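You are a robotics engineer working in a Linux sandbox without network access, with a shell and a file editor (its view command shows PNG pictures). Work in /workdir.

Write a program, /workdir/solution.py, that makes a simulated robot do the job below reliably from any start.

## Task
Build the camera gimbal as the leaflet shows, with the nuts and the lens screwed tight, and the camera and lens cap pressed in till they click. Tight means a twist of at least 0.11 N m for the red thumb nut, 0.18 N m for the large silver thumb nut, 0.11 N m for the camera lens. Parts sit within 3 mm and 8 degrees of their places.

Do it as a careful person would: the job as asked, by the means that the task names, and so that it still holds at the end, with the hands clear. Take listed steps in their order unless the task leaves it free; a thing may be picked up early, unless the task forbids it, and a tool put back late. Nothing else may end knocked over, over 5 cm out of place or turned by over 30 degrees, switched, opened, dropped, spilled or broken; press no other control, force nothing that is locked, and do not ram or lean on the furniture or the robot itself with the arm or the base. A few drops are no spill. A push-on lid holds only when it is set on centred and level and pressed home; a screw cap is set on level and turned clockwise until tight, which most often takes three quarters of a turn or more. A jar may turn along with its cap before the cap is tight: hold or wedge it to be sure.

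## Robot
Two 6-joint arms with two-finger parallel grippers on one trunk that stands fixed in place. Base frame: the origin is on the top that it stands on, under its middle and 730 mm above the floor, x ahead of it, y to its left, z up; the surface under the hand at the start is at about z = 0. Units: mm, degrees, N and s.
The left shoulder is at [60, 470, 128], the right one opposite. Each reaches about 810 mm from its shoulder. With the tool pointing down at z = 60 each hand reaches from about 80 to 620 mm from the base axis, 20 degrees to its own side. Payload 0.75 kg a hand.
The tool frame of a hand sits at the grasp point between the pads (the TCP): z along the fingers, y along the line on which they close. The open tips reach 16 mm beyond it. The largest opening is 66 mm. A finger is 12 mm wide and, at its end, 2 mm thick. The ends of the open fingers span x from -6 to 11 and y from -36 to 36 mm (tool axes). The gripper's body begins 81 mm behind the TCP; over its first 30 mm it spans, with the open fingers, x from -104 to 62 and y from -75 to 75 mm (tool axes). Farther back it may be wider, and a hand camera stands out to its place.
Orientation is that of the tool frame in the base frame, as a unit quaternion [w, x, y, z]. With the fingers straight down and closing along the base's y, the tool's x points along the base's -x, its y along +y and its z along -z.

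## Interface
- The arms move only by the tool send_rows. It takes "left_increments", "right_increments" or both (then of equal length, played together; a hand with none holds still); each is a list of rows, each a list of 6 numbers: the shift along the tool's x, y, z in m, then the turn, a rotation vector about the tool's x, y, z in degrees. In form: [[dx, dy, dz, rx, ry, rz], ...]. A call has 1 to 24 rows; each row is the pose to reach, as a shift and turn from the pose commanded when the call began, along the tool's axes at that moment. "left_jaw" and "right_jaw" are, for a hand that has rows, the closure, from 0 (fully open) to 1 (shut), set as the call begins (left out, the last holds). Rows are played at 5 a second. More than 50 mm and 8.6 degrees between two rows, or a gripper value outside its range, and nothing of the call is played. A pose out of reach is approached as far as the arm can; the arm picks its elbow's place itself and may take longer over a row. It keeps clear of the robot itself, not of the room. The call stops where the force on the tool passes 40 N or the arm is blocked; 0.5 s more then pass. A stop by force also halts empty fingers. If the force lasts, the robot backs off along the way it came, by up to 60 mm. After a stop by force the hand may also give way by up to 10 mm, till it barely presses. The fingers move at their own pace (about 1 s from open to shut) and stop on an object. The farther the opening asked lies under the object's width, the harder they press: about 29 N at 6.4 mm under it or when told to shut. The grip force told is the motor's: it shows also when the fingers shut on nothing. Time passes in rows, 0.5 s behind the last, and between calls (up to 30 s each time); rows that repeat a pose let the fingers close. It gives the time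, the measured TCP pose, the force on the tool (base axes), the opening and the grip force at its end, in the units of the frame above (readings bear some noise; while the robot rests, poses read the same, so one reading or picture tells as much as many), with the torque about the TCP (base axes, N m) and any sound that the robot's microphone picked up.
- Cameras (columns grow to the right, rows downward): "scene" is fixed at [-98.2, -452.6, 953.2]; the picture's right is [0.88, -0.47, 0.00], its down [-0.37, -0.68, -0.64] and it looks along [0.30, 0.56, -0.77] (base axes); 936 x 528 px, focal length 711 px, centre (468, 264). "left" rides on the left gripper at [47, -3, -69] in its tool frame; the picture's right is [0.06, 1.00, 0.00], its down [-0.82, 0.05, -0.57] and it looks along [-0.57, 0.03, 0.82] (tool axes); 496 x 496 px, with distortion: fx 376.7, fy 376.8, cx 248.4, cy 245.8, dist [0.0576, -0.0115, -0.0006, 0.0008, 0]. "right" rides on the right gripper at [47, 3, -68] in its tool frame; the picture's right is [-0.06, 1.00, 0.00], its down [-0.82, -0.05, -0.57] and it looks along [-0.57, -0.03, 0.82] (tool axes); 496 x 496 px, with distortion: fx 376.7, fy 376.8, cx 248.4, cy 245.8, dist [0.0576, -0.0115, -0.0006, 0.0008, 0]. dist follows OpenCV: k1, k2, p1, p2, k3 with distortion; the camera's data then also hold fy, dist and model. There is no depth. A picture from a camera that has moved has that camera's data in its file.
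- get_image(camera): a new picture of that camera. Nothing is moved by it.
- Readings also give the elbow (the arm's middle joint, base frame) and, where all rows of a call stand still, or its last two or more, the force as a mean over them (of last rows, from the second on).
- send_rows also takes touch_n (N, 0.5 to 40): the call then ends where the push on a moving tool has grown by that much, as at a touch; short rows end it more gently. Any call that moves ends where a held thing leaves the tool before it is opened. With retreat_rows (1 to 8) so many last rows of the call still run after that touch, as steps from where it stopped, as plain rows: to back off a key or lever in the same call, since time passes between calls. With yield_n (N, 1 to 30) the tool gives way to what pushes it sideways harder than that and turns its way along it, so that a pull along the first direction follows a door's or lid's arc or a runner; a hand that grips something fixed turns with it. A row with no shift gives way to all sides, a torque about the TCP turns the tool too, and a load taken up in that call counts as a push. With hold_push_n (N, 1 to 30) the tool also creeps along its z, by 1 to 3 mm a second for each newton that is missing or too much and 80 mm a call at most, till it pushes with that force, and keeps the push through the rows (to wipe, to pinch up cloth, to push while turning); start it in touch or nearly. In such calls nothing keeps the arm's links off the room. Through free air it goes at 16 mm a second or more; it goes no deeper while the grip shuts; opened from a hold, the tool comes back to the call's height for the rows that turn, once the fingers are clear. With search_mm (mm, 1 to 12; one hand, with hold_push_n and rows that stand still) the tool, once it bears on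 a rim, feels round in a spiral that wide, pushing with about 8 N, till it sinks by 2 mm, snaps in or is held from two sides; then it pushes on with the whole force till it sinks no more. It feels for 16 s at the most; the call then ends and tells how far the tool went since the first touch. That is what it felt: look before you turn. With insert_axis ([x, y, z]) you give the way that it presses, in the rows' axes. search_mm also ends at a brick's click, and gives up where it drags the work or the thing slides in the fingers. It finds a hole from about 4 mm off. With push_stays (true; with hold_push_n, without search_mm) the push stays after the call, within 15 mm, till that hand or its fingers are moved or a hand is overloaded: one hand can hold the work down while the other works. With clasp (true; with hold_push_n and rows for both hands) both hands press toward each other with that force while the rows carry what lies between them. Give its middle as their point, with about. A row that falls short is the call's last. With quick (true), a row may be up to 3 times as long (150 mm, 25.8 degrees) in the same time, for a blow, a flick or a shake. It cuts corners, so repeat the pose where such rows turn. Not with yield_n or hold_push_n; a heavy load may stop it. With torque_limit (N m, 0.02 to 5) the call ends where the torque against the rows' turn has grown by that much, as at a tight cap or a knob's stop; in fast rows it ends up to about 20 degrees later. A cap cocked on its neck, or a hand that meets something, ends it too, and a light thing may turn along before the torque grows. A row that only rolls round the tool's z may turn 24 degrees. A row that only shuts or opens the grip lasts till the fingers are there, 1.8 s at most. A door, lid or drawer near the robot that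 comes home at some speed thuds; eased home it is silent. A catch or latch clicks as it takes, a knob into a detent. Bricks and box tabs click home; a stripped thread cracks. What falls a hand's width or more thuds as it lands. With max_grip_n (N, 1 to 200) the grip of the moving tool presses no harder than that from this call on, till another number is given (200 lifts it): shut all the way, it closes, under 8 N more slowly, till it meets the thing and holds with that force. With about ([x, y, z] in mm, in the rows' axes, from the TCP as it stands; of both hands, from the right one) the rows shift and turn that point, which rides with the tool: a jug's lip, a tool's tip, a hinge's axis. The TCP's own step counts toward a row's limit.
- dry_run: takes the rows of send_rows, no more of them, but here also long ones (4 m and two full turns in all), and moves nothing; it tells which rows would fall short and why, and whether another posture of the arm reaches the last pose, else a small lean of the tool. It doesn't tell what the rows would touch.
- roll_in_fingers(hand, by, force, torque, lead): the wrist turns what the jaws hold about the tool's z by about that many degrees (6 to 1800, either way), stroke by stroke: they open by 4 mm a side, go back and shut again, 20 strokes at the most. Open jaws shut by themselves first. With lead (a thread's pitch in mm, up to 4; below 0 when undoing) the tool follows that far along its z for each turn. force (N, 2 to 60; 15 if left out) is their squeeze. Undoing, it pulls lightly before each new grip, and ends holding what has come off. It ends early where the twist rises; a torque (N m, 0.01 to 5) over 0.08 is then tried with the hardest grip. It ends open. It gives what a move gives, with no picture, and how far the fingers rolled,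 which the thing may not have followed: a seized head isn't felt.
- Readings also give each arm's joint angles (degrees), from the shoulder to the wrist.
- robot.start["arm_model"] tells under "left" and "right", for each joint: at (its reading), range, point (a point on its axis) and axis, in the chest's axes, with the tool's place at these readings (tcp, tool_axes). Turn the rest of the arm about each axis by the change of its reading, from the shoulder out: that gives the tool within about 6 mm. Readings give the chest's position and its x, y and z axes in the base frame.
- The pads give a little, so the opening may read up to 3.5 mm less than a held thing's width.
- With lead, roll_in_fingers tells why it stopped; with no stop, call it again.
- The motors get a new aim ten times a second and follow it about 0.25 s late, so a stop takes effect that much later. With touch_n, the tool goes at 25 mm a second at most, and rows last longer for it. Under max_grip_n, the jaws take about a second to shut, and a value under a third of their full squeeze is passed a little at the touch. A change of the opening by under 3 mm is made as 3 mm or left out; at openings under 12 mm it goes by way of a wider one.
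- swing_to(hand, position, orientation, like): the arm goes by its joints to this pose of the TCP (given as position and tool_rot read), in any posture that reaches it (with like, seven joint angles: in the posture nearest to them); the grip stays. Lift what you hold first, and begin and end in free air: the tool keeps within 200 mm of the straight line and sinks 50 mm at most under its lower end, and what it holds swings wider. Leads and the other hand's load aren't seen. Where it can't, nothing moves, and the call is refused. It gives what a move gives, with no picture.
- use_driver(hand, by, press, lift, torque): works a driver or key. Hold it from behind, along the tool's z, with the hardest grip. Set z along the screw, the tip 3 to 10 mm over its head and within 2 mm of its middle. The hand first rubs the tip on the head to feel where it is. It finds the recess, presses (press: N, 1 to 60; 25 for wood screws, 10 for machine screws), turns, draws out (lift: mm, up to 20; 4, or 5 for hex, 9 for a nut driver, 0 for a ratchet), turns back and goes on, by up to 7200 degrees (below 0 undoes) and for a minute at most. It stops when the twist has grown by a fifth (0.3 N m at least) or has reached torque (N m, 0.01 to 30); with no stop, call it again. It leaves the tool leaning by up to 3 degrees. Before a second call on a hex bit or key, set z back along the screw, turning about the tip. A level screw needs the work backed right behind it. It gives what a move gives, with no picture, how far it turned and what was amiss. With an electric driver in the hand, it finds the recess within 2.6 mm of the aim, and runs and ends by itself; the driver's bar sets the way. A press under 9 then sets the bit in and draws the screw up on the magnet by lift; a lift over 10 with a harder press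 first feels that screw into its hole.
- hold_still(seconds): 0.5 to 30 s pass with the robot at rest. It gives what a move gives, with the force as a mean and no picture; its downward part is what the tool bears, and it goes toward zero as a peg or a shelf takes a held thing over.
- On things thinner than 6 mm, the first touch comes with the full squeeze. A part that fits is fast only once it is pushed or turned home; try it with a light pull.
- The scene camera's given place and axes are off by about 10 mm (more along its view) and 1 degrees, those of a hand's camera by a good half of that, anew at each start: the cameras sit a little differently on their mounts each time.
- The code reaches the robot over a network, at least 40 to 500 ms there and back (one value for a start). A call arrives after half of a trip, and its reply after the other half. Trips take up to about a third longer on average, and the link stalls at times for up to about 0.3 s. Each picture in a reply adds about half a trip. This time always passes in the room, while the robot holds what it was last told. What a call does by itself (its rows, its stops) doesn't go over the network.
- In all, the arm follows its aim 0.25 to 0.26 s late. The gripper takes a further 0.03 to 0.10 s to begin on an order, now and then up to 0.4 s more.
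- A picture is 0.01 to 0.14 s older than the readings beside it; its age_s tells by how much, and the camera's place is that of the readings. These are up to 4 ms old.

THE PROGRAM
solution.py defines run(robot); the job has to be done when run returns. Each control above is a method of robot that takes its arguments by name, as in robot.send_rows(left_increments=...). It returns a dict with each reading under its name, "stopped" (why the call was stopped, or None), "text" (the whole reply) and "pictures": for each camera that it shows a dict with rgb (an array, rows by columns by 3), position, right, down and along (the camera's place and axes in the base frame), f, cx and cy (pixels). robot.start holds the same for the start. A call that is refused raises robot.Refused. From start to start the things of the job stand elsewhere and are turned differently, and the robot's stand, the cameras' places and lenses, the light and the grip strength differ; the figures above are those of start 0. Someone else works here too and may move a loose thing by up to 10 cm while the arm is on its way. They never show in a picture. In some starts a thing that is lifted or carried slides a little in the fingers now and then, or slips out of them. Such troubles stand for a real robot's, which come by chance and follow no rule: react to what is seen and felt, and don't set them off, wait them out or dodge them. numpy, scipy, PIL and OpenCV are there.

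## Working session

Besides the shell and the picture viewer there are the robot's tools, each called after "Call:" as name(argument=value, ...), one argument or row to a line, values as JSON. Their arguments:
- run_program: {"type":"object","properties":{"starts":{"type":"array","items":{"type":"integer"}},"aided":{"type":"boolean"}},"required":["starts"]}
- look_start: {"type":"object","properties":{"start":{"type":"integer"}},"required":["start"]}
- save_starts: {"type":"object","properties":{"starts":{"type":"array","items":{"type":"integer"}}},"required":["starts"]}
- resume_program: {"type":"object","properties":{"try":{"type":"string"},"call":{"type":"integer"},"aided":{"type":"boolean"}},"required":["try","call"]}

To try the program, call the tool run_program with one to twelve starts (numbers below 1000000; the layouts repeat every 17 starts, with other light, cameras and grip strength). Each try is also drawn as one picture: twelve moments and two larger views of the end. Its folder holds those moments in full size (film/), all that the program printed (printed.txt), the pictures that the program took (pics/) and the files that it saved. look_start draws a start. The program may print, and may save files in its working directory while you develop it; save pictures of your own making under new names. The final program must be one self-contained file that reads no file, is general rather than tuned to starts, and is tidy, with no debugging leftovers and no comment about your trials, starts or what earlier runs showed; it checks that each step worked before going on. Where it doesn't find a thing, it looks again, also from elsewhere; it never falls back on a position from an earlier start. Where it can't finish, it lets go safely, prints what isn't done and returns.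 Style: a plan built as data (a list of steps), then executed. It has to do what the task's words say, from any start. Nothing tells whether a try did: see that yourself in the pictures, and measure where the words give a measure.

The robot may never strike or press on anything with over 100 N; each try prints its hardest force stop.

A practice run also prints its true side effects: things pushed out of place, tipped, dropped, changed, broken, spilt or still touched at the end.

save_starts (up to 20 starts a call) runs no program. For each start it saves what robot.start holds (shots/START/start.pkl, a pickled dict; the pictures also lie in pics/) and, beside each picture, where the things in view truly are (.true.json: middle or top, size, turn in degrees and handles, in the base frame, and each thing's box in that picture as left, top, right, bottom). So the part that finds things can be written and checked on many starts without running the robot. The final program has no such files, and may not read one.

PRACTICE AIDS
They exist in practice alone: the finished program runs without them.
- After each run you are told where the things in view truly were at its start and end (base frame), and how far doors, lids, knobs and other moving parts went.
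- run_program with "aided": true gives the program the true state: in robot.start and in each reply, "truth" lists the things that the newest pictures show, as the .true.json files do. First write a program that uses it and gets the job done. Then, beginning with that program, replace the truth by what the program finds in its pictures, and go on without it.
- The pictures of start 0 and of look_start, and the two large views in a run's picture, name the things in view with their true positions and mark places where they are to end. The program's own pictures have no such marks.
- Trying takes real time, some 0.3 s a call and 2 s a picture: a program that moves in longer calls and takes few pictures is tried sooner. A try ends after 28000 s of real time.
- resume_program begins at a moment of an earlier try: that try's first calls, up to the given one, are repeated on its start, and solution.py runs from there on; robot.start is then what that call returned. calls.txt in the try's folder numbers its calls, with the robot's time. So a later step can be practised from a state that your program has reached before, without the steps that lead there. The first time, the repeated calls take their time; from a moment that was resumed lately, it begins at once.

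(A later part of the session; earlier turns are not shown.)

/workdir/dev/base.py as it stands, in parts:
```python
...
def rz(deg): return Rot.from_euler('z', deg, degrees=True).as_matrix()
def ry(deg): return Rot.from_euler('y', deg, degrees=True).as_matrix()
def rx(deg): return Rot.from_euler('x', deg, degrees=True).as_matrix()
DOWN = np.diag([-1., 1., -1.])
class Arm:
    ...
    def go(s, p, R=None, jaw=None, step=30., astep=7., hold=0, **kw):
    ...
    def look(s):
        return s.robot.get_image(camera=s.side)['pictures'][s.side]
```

Call:
run_program(
  starts=[0],
)

```text
start 0: the program ran to its end; ended at 166 s after 95 calls; force stops 0; side effects: none; picture: runs/004_start0/film.png
truly, at the start (base frame, mm): gimbal mounting plate middle [267.0, 248.0, 24.0], turned 96.0 degrees; tall blue damper middle [299.0, 5.0, 8.0], turned 125.0 degrees; short white damper middle [357.0, 322.0, 6.0], turned 93.0 degrees; tall blue damper middle [224.0, -6.0, 8.0], turned -95.0 degrees; short white damper middle [136.0, 360.0, 6.0], turned -109.0 degrees; tall blue damper middle [351.0, -31.0, 8.0], turned 71.0 degrees; short white damper middle [375.0, 134.0, 6.0], turned 172.0 degrees; tall blue damper middle [431.0, 83.0, 8.0], turned 125.0 degrees; short white damper middle [343.0, 415.0, 6.0], turned 126.0 degrees; floating plate middle [462.0, 280.0, 20.0], turned -90.0 degrees; pan motor middle [479.0, 11.0, 10.0], turned -144.0 degrees; gimbal yoke middle [360.0, -121.0, 33.0], turned 138.0 degrees; red thumb nut middle [300.0, 379.0, 6.0], turned 64.0 degrees; red thumb nut middle [400.0, 28.0, 6.0], turned -59.0 degrees; red thumb nut middle [405.0, -35.0, 6.0], turned 101.0 degrees; red thumb nut middle [468.0, 411.0, 6.0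], turned -3.0 degrees
truly, at the end (base frame, mm): gimbal mounting plate middle [267.0, 248.0, 24.0], turned 96.0 degrees; tall blue damper middle [299.0, 5.0, 8.0], turned 125.0 degrees; short white damper middle [357.0, 322.0, 6.0], turned 93.0 degrees; tall blue damper middle [224.0, -6.0, 8.0], turned -95.0 degrees; short white damper middle [136.0, 360.0, 6.0], turned -109.0 degrees; tall blue damper middle [351.0, -31.0, 8.0], turned 71.0 degrees; short white damper middle [375.0, 134.0, 6.0], turned 172.0 degrees; tall blue damper middle [431.0, 83.0, 8.0], turned 125.0 degrees; short white damper middle [343.0, 415.0, 6.0], turned 126.0 degrees; floating plate middle [462.0, 280.0, 20.0], turned -90.0 degrees; pan motor middle [479.0, 11.0, 10.0], turned -144.0 degrees; gimbal yoke middle [360.0, -121.0, 33.0], turned 138.0 degrees; red thumb nut middle [300.0, 379.0, 6.0], turned 64.0 degrees; red thumb nut middle [400.0, 28.0, 6.0], turned -59.0 degrees; red thumb nut middle [405.0, -35.0, 6.0], turned 101.0 degrees; red thumb nut middle [468.0, 411.0, 6.0], turned -3.0 degrees
0 leaf [531.9 -90.9 233.4] [531.7 -91.6 231.4]
1 leaf [470.2 -90.9 119. ] [472.1 -91.5  98.6]
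{'cam': array([484.26156804, -82.64997345,  25.        ]), 'lens': array([ 245.52246309, -108.50309185,   15.        ]), 'cap': array([ 456.49874315, -239.52821093,    8.        ]), 'silver': array([ 77.201881  , -62.36289734,   8.        ]), 'yoke': [360, -121, 35]}
2 cam [454.3 -82.6  66.7] [446.6 -95.7  57.4]
3 cam [ 484.3 -112.6   66.7] [ 472.4 -119.9   55.8]
4 lens [ 215.6 -108.5   56.7] [ 207.9 -117.3   63.4]
5 lens [ 245.5 -138.5   56.7] [ 236.5 -146.6   60.3]
6 cap [ 426.5 -239.5   49.7] [ 418.4 -248.1   57.3]
7 cap [ 456.5 -269.5   49.7] [ 447.7 -276.9   59. ]
8 silver [ 62.2 -88.3  49.7] [ 146.2 -118.5  114.7]
9 silver [ 92.2 -88.3  49.7] [ 172.5 -117.2  113.9]
10 yoke [ 310.1 -121.   105.4] [ 395.5 -124.9  156.4]
11 yoke [ 360.  -170.9  105.4] [ 449.4 -167.7  154.3]
12 base [217.1 248.   95.4] [217.6 250.   93.7]
13 base [249.9 294.9  95.4] [249.8 292.9  91.7]
14 float [412.1 280.   90.4] [412.7 281.9  81.1]
15 float [444.9 326.9  90.4] [445.8 327.1  88.2]
16 white [338.4 322.   31.3] [340.2 321.7  35.4]
17 white [350.7 339.4  31.3] [352.  338.2  34.8]
18 red [281.4 379.   31.3] [283.7 378.3  34.6]
19 red [293.7 396.4  31.3] [295.4 396.9  35.6]
20 blue [280.4   5.   33.3] [281.1   5.   33.9]
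21 blue [292.7  22.4  33.3] [294.9  22.9  33.9]
22 motor [412.4  83.   33.3] [414.1  82.8  34.4]
23 motor [424.7 100.4  33.3] [425.7 101.4  35.2]
```

```bash
cd /workdir; cat > dev/mont.py <<'EOF'
import cv2, numpy as np
def montage(ims, cols, path, labels=None, scale=1.0):
    h=max(i.shape[0] for i in ims); w=max(i.shape[1] for i in ims)
    out=np.zeros((h*((len(ims)+cols-1)//cols), w*cols,3),np.uint8)
    for k,im in enumerate(ims):
        im=im.copy()
        if labels: cv2.putText(im,str(labels[k]),(4,18),0,0.55,(0,255,255),1,cv2.LINE_AA)
        out[(k//cols)*h:(k//cols)*h+im.shape[0],(k%cols)*w:(k%cols)*w+im.shape[1]]=im
    if scale!=1: out=cv2.resize(out,None,fx=scale,fy=scale,interpolation=cv2.INTER_AREA if scale<1 else cv2.INTER_CUBIC)
    cv2.imwrite(path,out)
EOF
ls runs/004_start0; python3 -c "
import pickle,sys; sys.path.insert(0,'dev')
from mont import *
log=pickle.load(open('runs/004_start0/log.pkl','rb'))
ims=[cv2.rotate(l['pic']['rgb'][:,:,::-1].copy(),cv2.ROTATE_180) for l in log]
montage(ims[:12],4,'view/a.png',list(range(12)))
montage(ims[12:],4,'view/b.png',list(range(12,24)))
"
```

```text
calls.txt
film
film.png
log.pkl
pics
printed.txt
solution.py
```

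View /workdir/view/a.png

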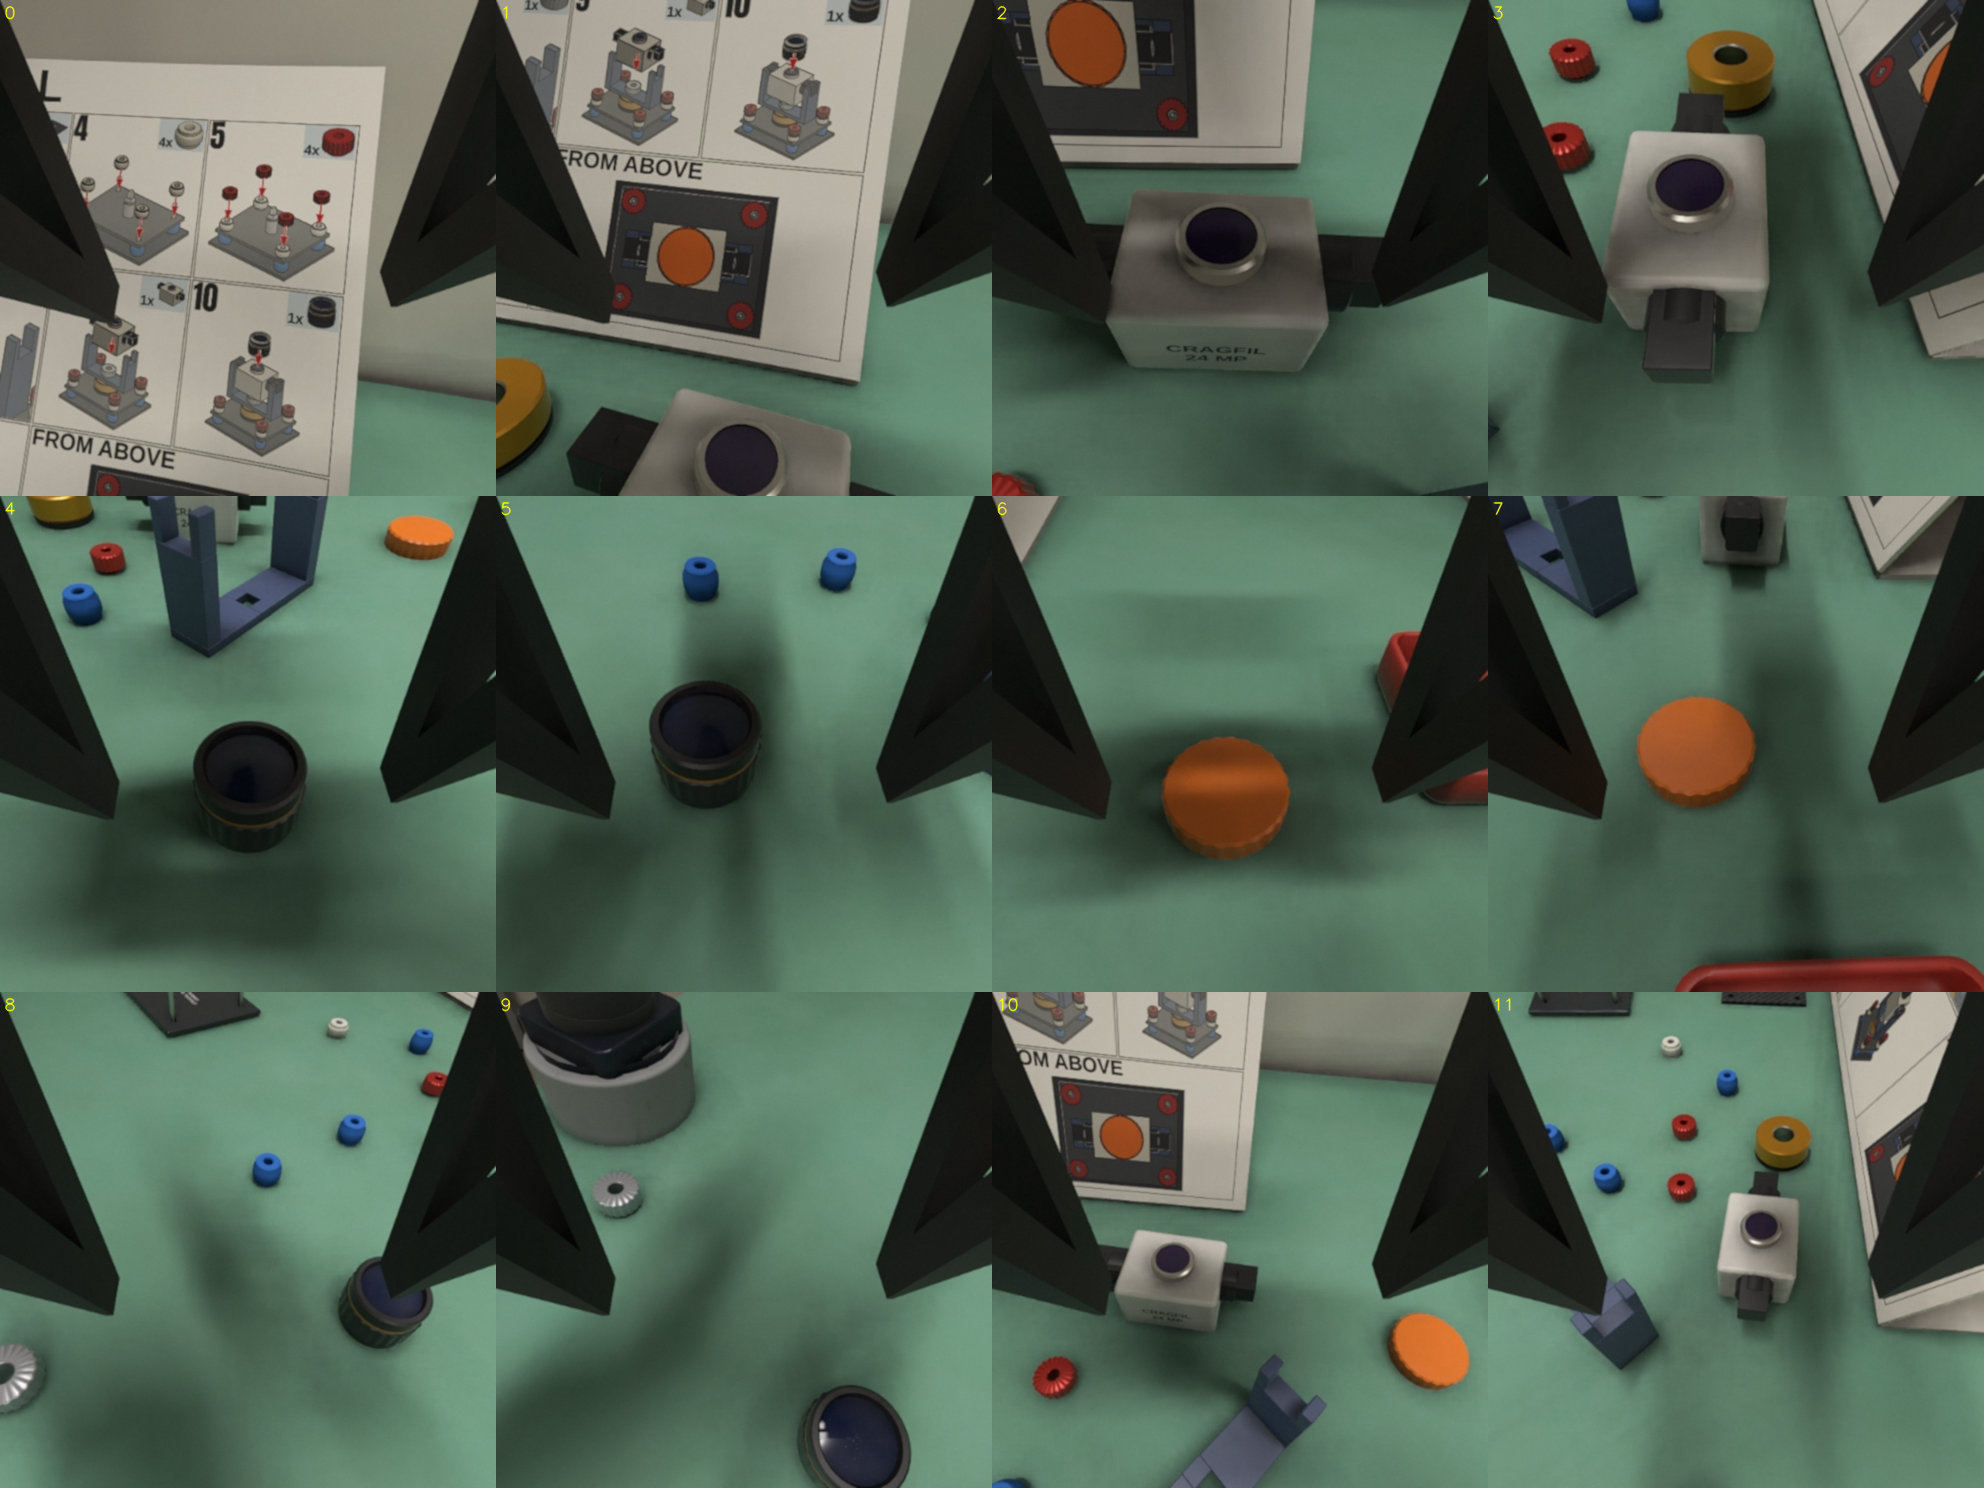

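View /workdir/view/b.png

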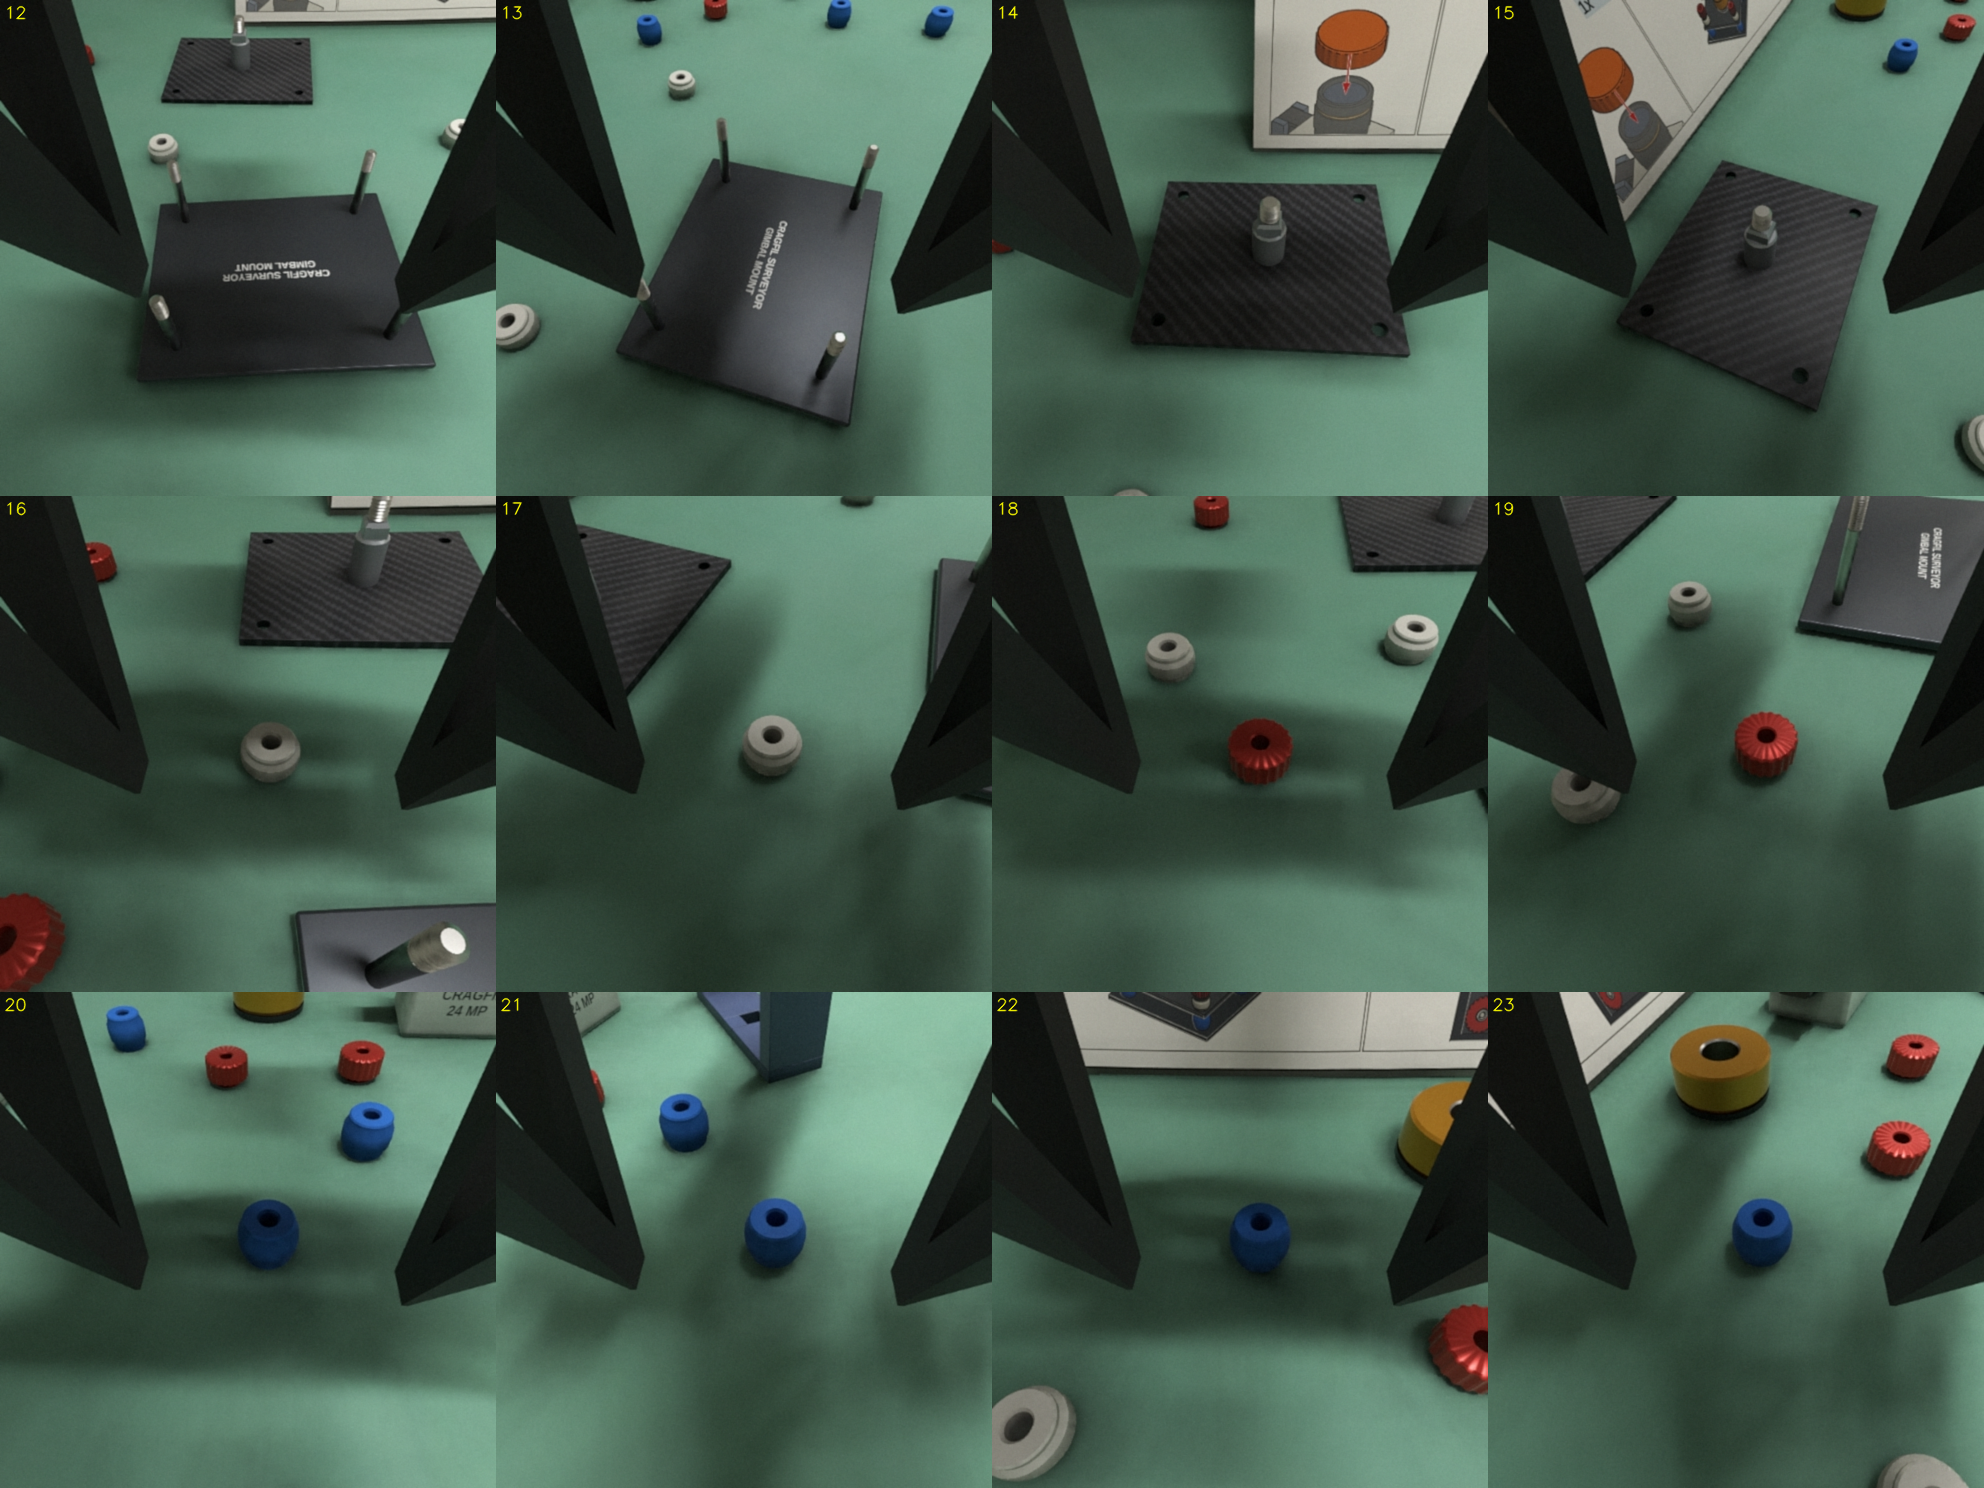

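```bash
cd /workdir
cat > dev/rec.py <<'EOF'
class Rec:
    def __init__(s, robot):
        s.r = robot; s.start = robot.start; s.Refused = robot.Refused; s.log = [('start', {}, robot.start)]
    def __getattr__(s, name):
        f = getattr(s.r, name)
        def g(**kw):
            out = f(**kw); s.log.append((name, kw, out)); return out
        return g
    def save(s): pickle.dump(s.log, open('log.pkl', 'wb'))
EOF
cat > dev/e3.py <<'EOF'
def run(robot):
    t0=time.time()
    robot=Rec(robot)
    rng=np.random.default_rng(1)
    A={s:Arm(robot,s) for s in ('left','right')}
    def goto(a,p,R):
        if np.linalg.norm(a.cp-a.p)>25: a.cp,a.cR=a.p.copy(),a.R.copy()
        return a.go(p,R,step=45,astep=8,hold=3)
    goto(A['right'],[350,-400,220],DOWN)
    for side,sg in (('left',1),('right',-1)):
        a=A[side]
        goto(a,[300,sg*300,150],DOWN)
        for jaw in (0,0.3,0.6,0.85,1,0):
            a.go(a.cp,jaw=jaw,hold=6); a.look()
        for x,y in ((330,330),(330,200),(330,60),(220,30),(180,150),(200,280)):
            for k in range(5):
                az=np.degrees(np.arctan2(sg*y-sg*470,x-60))
                yaw=(az*0.5+(-80,-40,0,40,80)[k if (x+y)%20 else 4-k]) if sg>0 else (az*0.5+(0,30,60,90,120)[k]-40)
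                tilt=rng.normal(size=2)*(5 if k%2 else 0)
                R=rz(yaw)@rx(tilt[0])@ry(tilt[1])@DOWN
                p=np.array([x,sg*y,rng.uniform(110,220)])+np.r_[rng.normal(size=2)*10,0]
                goto(a,p,R); a.look()
        goto(a,[330,sg*100,110],DOWN); a.look()
        for ax in range(3):
            for sgn in (1,-1):
                for k in range(8):
                    d=np.zeros(3); d[ax]=sgn*1.0
                    a.go(a.cp+d,hold=1)
                    if k%4==3: a.look()
        goto(a,[330,sg*420,220],DOWN)
    robot.save()
    print('real',time.time()-t0)
EOF
cat dev/base.py dev/rec.py dev/e3.py > solution.py
```

```text
(no output)
```

Call:
run_program(
  starts=[0,6,10],
)

```text
start 0: the program ran to its end; ended at 369 s after 273 calls; force stops 0; side effects: none; picture: runs/005_start0/film.png
truly, at the start (base frame, mm): gimbal mounting plate middle [267.0, 248.0, 24.0], turned 96.0 degrees; tall blue damper middle [299.0, 5.0, 8.0], turned 125.0 degrees; short white damper middle [357.0, 322.0, 6.0], turned 93.0 degrees; tall blue damper middle [224.0, -6.0, 8.0], turned -95.0 degrees; short white damper middle [136.0, 360.0, 6.0], turned -109.0 degrees; tall blue damper middle [351.0, -31.0, 8.0], turned 71.0 degrees; short white damper middle [375.0, 134.0, 6.0], turned 172.0 degrees; tall blue damper middle [431.0, 83.0, 8.0], turned 125.0 degrees; short white damper middle [343.0, 415.0, 6.0], turned 126.0 degrees; floating plate middle [462.0, 280.0, 20.0], turned -90.0 degrees; pan motor middle [479.0, 11.0, 10.0], turned -144.0 degrees; gimbal yoke middle [360.0, -121.0, 33.0], turned 138.0 degrees; red thumb nut middle [300.0, 379.0, 6.0], turned 64.0 degrees; red thumb nut middle [400.0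, 28.0, 6.0], turned -59.0 degrees; red thumb nut middle [405.0, -35.0, 6.0], turned 101.0 degrees; red thumb nut middle [468.0, 411.0, 6.0], turned -3.0 degrees
truly, at the end (base frame, mm): gimbal mounting plate middle [267.0, 248.0, 24.0], turned 96.0 degrees; tall blue damper middle [299.0, 5.0, 8.0], turned 125.0 degrees; short white damper middle [357.0, 322.0, 6.0], turned 93.0 degrees; tall blue damper middle [224.0, -6.0, 8.0], turned -95.0 degrees; short white damper middle [136.0, 360.0, 6.0], turned -109.0 degrees; tall blue damper middle [351.0, -31.0, 8.0], turned 71.0 degrees; short white damper middle [375.0, 134.0, 6.0], turned 172.0 degrees; tall blue damper middle [431.0, 83.0, 8.0], turned 125.0 degrees; short white damper middle [343.0, 415.0, 6.0], turned 126.0 degrees; floating plate middle [462.0, 280.0, 20.0], turned -90.0 degrees; pan motor middle [479.0, 11.0, 10.0], turned -144.0 degrees; gimbal yoke middle [360.0, -121.0, 33.0], turned 138.0 degrees; red thumb nut middle [300.0, 379.0, 6.0], turned 64.0 degrees; red thumb nut middle [400.0, 28.0, 6.0], turned -59.0 degrees; red thumb nut middle [405.0, -35.0, 6.0], turned 101.0 degrees; red thumb nut middle [468.0, 411.0, 6.0], turned -3.0 degrees
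real 123.7502236366272

start 6: the program ran to its end; ended at 297 s after 273 calls; force stops 0; side effects: none; picture: runs/005_start6/film.png
truly, at the start (base frame, mm): gimbal mounting plate middle [365.0, 16.0, 24.0], turned -86.0 degrees; tall blue damper middle [132.0, 154.0, 8.0], turned 87.0 degrees; short white damper middle [250.0, -103.0, 6.0], turned -174.0 degrees; tall blue damper middle [454.0, 306.0, 8.0], turned 151.0 degrees; short white damper middle [357.0, -115.0, 6.0], turned -112.0 degrees; tall blue damper middle [306.0, 333.0, 8.0], turned -5.0 degrees; short white damper middle [165.0, 251.0, 6.0], turned 175.0 degrees; tall blue damper middle [286.0, 377.0, 8.0], turned 94.0 degrees; short white damper middle [299.0, 156.0, 6.0], turned 136.0 degrees; floating plate middle [404.0, 163.0, 20.0], turned -23.0 degrees; pan motor middle [455.0, -185.0, 10.0], turned 86.0 degrees; gimbal yoke middle [72.0, -137.0, 33.0], turned -167.0 degrees; red thumb nut middle [238.0, -7.0, 6.0], turned 172.0 degrees; red thumb nut middle [407.0, -110.0, 6.0], turned -76.0 degrees; red thumb nut middle [248.0, 284.0, 6.0], turned -163.0 degrees; red thumb nut middle [291.0, 239.0, 6.0], turned 69.0 degrees
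truly, at the end (base frame, mm): gimbal mounting plate middle [365.0, 16.0, 24.0], turned -86.0 degrees; tall blue damper middle [132.0, 154.0, 8.0], turned 87.0 degrees; short white damper middle [250.0, -103.0, 6.0], turned -174.0 degrees; tall blue damper middle [454.0, 306.0, 8.0], turned 151.0 degrees; short white damper middle [357.0, -115.0, 6.0], turned -112.0 degrees; tall blue damper middle [306.0, 333.0, 8.0], turned -5.0 degrees; short white damper middle [165.0, 251.0, 6.0], turned 175.0 degrees; tall blue damper middle [286.0, 377.0, 8.0], turned 94.0 degrees; short white damper middle [299.0, 156.0, 6.0], turned 136.0 degrees; floating plate middle [404.0, 163.0, 20.0], turned -23.0 degrees; pan motor middle [455.0, -185.0, 10.0], turned 86.0 degrees; gimbal yoke middle [72.0, -137.0, 33.0], turned -167.0 degrees; red thumb nut middle [238.0, -7.0, 6.0], turned 172.0 degrees; red thumb nut middle [407.0, -110.0, 6.0], turned -76.0 degrees; red thumb nut middle [248.0, 284.0, 6.0], turned -163.0 degrees; red thumb nut middle [291.0, 239.0, 6.0], turned 69.0 degrees
real 111.34223437309265

start 10: the program ran to its end; ended at 380 s after 273 calls; force stops 0; side effects: none; picture: runs/005_start10/film.png
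truly, at the start (base frame, mm): gimbal mounting plate middle [330.0, 97.0, 24.0], turned -25.0 degrees; tall blue damper middle [247.0, 199.0, 8.0], turned -41.0 degrees; short white damper middle [272.0, 247.0, 6.0], turned 169.0 degrees; tall blue damper middle [339.0, 479.0, 8.0], turned 7.0 degrees; short white damper middle [153.0, 58.0, 6.0], turned 142.0 degrees; tall blue damper middle [177.0, 308.0, 8.0], turned 56.0 degrees; short white damper middle [313.0, 310.0, 6.0], turned -23.0 degrees; tall blue damper middle [199.0, 425.0, 8.0], turned -137.0 degrees; short white damper middle [124.0, 266.0, 6.0], turned 136.0 degrees; floating plate middle [407.0, 337.0, 20.0], turned -85.0 degrees; pan motor middle [113.0, -65.0, 10.0], turned -145.0 degrees; gimbal yoke middle [96.0, -137.0, 33.0], turned 164.0 degrees; red thumb nut middle [429.0, -31.0, 6.0], turned 39.0 degrees; red thumb nut middle [88.0, 124.0, 6.0], turned -40.0 degrees; red thumb nut middle [421.0, 239.0, 6.0], turned -39.0 degrees; red thumb nut middle [269.0, 366.0, 6.0], turned -137.0 degrees
truly, at the end (base frame, mm): gimbal mounting plate middle [330.0, 97.0, 24.0], turned -25.0 degrees; tall blue damper middle [247.0, 199.0, 8.0], turned -41.0 degrees; short white damper middle [272.0, 247.0, 6.0], turned 169.0 degrees; tall blue damper middle [339.0, 479.0, 8.0], turned 7.0 degrees; short white damper middle [153.0, 58.0, 6.0], turned 142.0 degrees; tall blue damper middle [177.0, 308.0, 8.0], turned 56.0 degrees; short white damper middle [313.0, 310.0, 6.0], turned -23.0 degrees; tall blue damper middle [199.0, 425.0, 8.0], turned -137.0 degrees; short white damper middle [124.0, 266.0, 6.0], turned 136.0 degrees; floating plate middle [407.0, 337.0, 20.0], turned -85.0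 degrees; pan motor middle [113.0, -65.0, 10.0], turned -145.0 degrees; gimbal yoke middle [96.0, -137.0, 33.0], turned 164.0 degrees; red thumb nut middle [429.0, -31.0, 6.0], turned 39.0 degrees; red thumb nut middle [88.0, 124.0, 6.0], turned -40.0 degrees; red thumb nut middle [421.0, 239.0, 6.0], turned -39.0 degrees; red thumb nut middle [269.0, 366.0, 6.0], turned -137.0 degrees
real 128.32921981811523
```

```bash
ls /workdir/runs
```

```text
002_start1
003_start0
004_start0
005_start0
005_start10
005_start6
```

```bash
cd /workdir; du -sh runs; df -h . | tail -1; python3 -c "
import pickle,numpy as np
np.set_printoptions(suppress=True,linewidth=200,precision=2)
from scipy.spatial.transform import Rotation as Rot
log=pickle.load(open('runs/005_start0/log.pkl','rb'))
n=0
for name,kw,r in log:
    if name=='send_rows' and 'left_increments' in kw and len(kw['left_increments'])==2:
        print(np.array(kw['left_increments'][0][:3])*1000, r['left_position'], r['left_joint angles'], r['left_force'])
        n+=1
        if n>47:break
print([ (r['left_width'],r['left_grasp_force']) for name,kw,r in log[:16] if name=='send_rows'])
"
```

```text
355M	runs
/dev/vda        252G  1.8G   80G   3% /
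[-1. -0.  0.] [331.1, 101.7, 108.4] [53.9, 22.2, 0.0, 82.3, -0.6, 76.0, 53.9] [-2.3, 4.7, -1.6]
[-1. -0.  0.] [331.5, 101.3, 108.5] [53.9, 22.3, 0.0, 82.2, -0.6, 76.0, 53.9] [-4.4, 3.6, -1.5]
[-1. -0.  0.] [331.9, 101.0, 108.9] [53.9, 22.4, 0.0, 82.0, -0.6, 76.1, 53.9] [-2.7, 3.3, -1.2]
[-1. -0.  0.] [332.7, 101.2, 108.3] [53.8, 22.4, 0.0, 81.9, -0.6, 76.1, 53.9] [-2.2, 3.3, 0.3]
[-1. -0.  0.] [333.5, 101.4, 108.4] [53.7, 22.6, 0.0, 81.7, -0.7, 76.2, 53.8] [-2.5, 3.4, -0.9]
[-1. -0.  0.] [334.9, 100.7, 108.4] [53.6, 22.8, 0.0, 81.3, -0.7, 76.4, 53.7] [-2.5, 4.0, -0.8]
[-1. -0.  0.] [335.9, 100.9, 108.3] [53.5, 22.9, 0.0, 81.2, -0.7, 76.4, 53.6] [-2.9, 3.1, -0.3]
[-1. -0.  0.] [336.1, 100.8, 108.4] [53.5, 22.9, 0.0, 81.2, -0.7, 76.4, 53.6] [-3.4, 3.7, 0.0]
[ 1.  0. -0.] [337.7, 102.0, 108.6] [53.2, 23.1, 0.0, 81.0, -0.5, 76.6, 53.2] [-2.1, 1.3, 0.2]
[ 1.  0. -0.] [337.8, 102.0, 108.5] [53.2, 23.1, 0.0, 81.0, -0.5, 76.6, 53.2] [0.7, -1.8, 1.5]
[ 1.  0. -0.] [337.6, 102.1, 108.2] [53.2, 23.1, 0.0, 81.0, -0.5, 76.6, 53.3] [1.0, -1.4, 1.2]
[ 1.  0. -0.] [337.5, 102.4, 107.4] [53.2, 23.1, 0.0, 81.1, -0.5, 76.6, 53.3] [1.8, -1.0, 0.5]
[ 1.  0. -0.] [335.6, 101.7, 106.5] [53.4, 23.1, 0.0, 81.3, -0.5, 76.6, 53.5] [0.6, -2.3, 1.2]
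[ 1.  0. -0.] [333.9, 101.4, 105.7] [53.6, 23.1, 0.0, 81.5, -0.5, 76.6, 53.7] [1.9, -3.3, 1.0]
[ 1.  0. -0.] [333.7, 101.5, 105.5] [53.6, 23.1, 0.0, 81.5, -0.5, 76.5, 53.7] [3.0, -1.8, 0.7]
[ 1.  0. -0.] [332.3, 101.1, 105.0] [53.8, 23.1, 0.0, 81.6, -0.5, 76.5, 53.9] [2.0, -1.9, 0.7]
[-0.  1. -0.] [331.5, 101.7, 103.5] [53.8, 23.1, 0.0, 81.9, -0.5, 76.3, 53.9] [1.9, -1.1, 2.2]
[-0.  1. -0.] [330.9, 102.6, 101.8] [53.8, 23.1, 0.0, 82.2, -0.5, 76.2, 53.9] [1.2, -3.3, 0.8]
[-0.  1. -0.] [330.5, 103.1, 101.0] [53.8, 23.0, 0.0, 82.4, -0.5, 76.1, 53.9] [1.3, -2.6, 0.8]
[-0.  1. -0.] [329.9, 104.5, 99.7] [53.8, 23.0, 0.0, 82.8, -0.5, 76.0, 53.8] [3.3, -3.2, 0.2]
[-0.  1. -0.] [330.2, 105.1, 98.6] [53.7, 23.0, 0.0, 83.0, -0.5, 75.9, 53.7] [2.6, -3.4, 0.4]
[-0.  1. -0.] [330.7, 106.1, 98.8] [53.6, 23.0, 0.0, 83.1, -0.5, 75.8, 53.7] [2.6, -4.2, 0.4]
[-0.  1. -0.] [330.0, 107.2, 97.4] [53.6, 22.9, 0.0, 83.4, -0.5, 75.8, 53.6] [3.5, -3.9, 0.3]
[-0.  1. -0.] [330.3, 108.0, 96.5] [53.5, 22.9, 0.0, 83.5, -0.5, 75.7, 53.5] [3.1, -3.9, 0.6]
[ 0. -1.  0.] [330.3, 108.1, 96.6] [53.5, 22.9, 0.0, 83.6, -0.5, 75.7, 53.5] [2.3, -3.5, 0.8]
[ 0. -1.  0.] [330.3, 108.1, 96.8] [53.5, 22.8, 0.0, 83.6, -0.5, 75.7, 53.5] [1.1, -1.9, -1.3]
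[ 0. -1.  0.] [330.4, 108.0, 97.0] [53.5, 22.8, 0.0, 83.6, -0.5, 75.7, 53.5] [0.8, -0.4, -0.7]
[ 0. -1.  0.] [331.0, 107.1, 98.3] [53.5, 22.8, 0.0, 83.4, -0.5, 75.7, 53.5] [1.0, 0.9, -1.6]
[ 0. -1.  0.] [331.0, 106.8, 98.7] [53.5, 22.8, 0.0, 83.3, -0.5, 75.7, 53.5] [-0.5, 1.0, -1.6]
[ 0. -1.  0.] [330.3, 105.2, 100.6] [53.7, 22.7, 0.0, 83.0, -0.5, 75.9, 53.7] [-1.1, 2.7, -2.4]
[ 0. -1.  0.] [330.4, 104.9, 101.0] [53.7, 22.7, 0.0, 82.9, -0.5, 75.9, 53.7] [-0.8, 1.9, -1.5]
[ 0. -1.  0.] [331.0, 103.1, 103.3] [53.8, 22.7, 0.0, 82.5, -0.5, 76.0, 53.8] [-1.9, 3.1, -0.8]
[ 0. -0. -1.] [330.7, 103.1, 104.3] [53.8, 22.7, 0.0, 82.3, -0.5, 76.3, 53.8] [-2.0, 3.5, -2.4]
[ 0. -0. -1.] [330.8, 102.9, 104.5] [53.8, 22.7, 0.0, 82.2, -0.5, 76.3, 53.8] [-2.0, 1.9, -2.1]
[ 0. -0. -1.] [331.1, 102.6, 105.4] [53.8, 22.7, 0.0, 82.0, -0.5, 76.6, 53.8] [-1.8, 3.5, -1.3]
[ 0. -0. -1.] [331.0, 102.7, 105.9] [53.8, 22.7, 0.0, 81.9, -0.5, 76.7, 53.8] [-1.2, 1.8, -0.9]
[ 0. -0. -1.] [331.1, 102.5, 106.6] [53.8, 22.7, 0.0, 81.8, -0.5, 76.8, 53.8] [-1.7, 3.2, -1.2]
[ 0. -0. -1.] [331.0, 102.3, 107.4] [53.8, 22.7, 0.0, 81.7, -0.5, 77.0, 53.8] [-2.4, 2.9, -1.4]
[ 0. -0. -1.] [331.0, 102.2, 107.8] [53.8, 22.7, 0.0, 81.6, -0.5, 77.0, 53.8] [0.1, 2.6, -1.2]
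[ 0. -0. -1.] [330.6, 102.7, 107.9] [53.8, 22.7, 0.0, 81.6, -0.5, 77.3, 53.8] [-0.6, 2.5, -1.6]
[-0.  0.  1.] [330.7, 102.4, 108.3] [53.8, 22.7, 0.0, 81.5, -0.5, 77.3, 53.8] [-0.9, 0.6, -0.9]
[-0.  0.  1.] [330.9, 102.1, 108.6] [53.8, 22.7, 0.0, 81.5, -0.5, 77.3, 53.8] [-0.5, 1.7, -1.6]
[-0.  0.  1.] [331.0, 101.9, 108.8] [53.8, 22.7, 0.0, 81.4, -0.5, 77.3, 53.8] [-1.0, 1.3, 0.3]
[-0.  0.  1.] [331.6, 101.3, 109.0] [53.8, 22.7, 0.0, 81.4, -0.5, 77.0, 53.8] [0.6, -1.5, 0.3]
[-0.  0.  1.] [331.7, 101.1, 108.8] [53.8, 22.7, 0.0, 81.5, -0.4, 76.9, 53.8] [0.7, -1.9, 0.0]
[-0.  0.  1.] [331.6, 100.8, 107.9] [53.8, 22.7, 0.0, 81.6, -0.4, 76.7, 53.8] [1.7, -1.2, 1.3]
[-0.  0.  1.] [331.7, 100.7, 107.7] [53.8, 22.7, 0.0, 81.6, -0.4, 76.6, 53.8] [1.1, -1.9, 1.3]
[-0.  0.  1.] [331.6, 100.7, 107.4] [53.8, 22.7, 0.0, 81.7, -0.4, 76.4, 53.8] [1.0, -1.1, 1.5]
[(66.1, 0.1), (66.1, 0.1), (66.1, 0.0), (45.8, 0.1), (25.9, 0.0), (10.1, 0.0), (0.0, 23.1), (66.1, 0.1), (66.1, 0.0)]
```

```bash
cd /workdir; python3 -c "
import pickle,sys; sys.path.insert(0,'dev')
from mont import *
ims=[]
for s in (6,10):
  log=pickle.load(open(f'runs/005_start{s}/log.pkl','rb'))
  P=[r['pictures']['left']['rgb'] for n,kw,r in log if n=='get_image' and kw['camera']=='left']
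  ims+=[cv2.rotate(P[i][:,:,::-1].copy(),cv2.ROTATE_180) for i in (0,2,3,4)]
montage(ims,4,'view/a.png')
"
```

```text
(no output)
```

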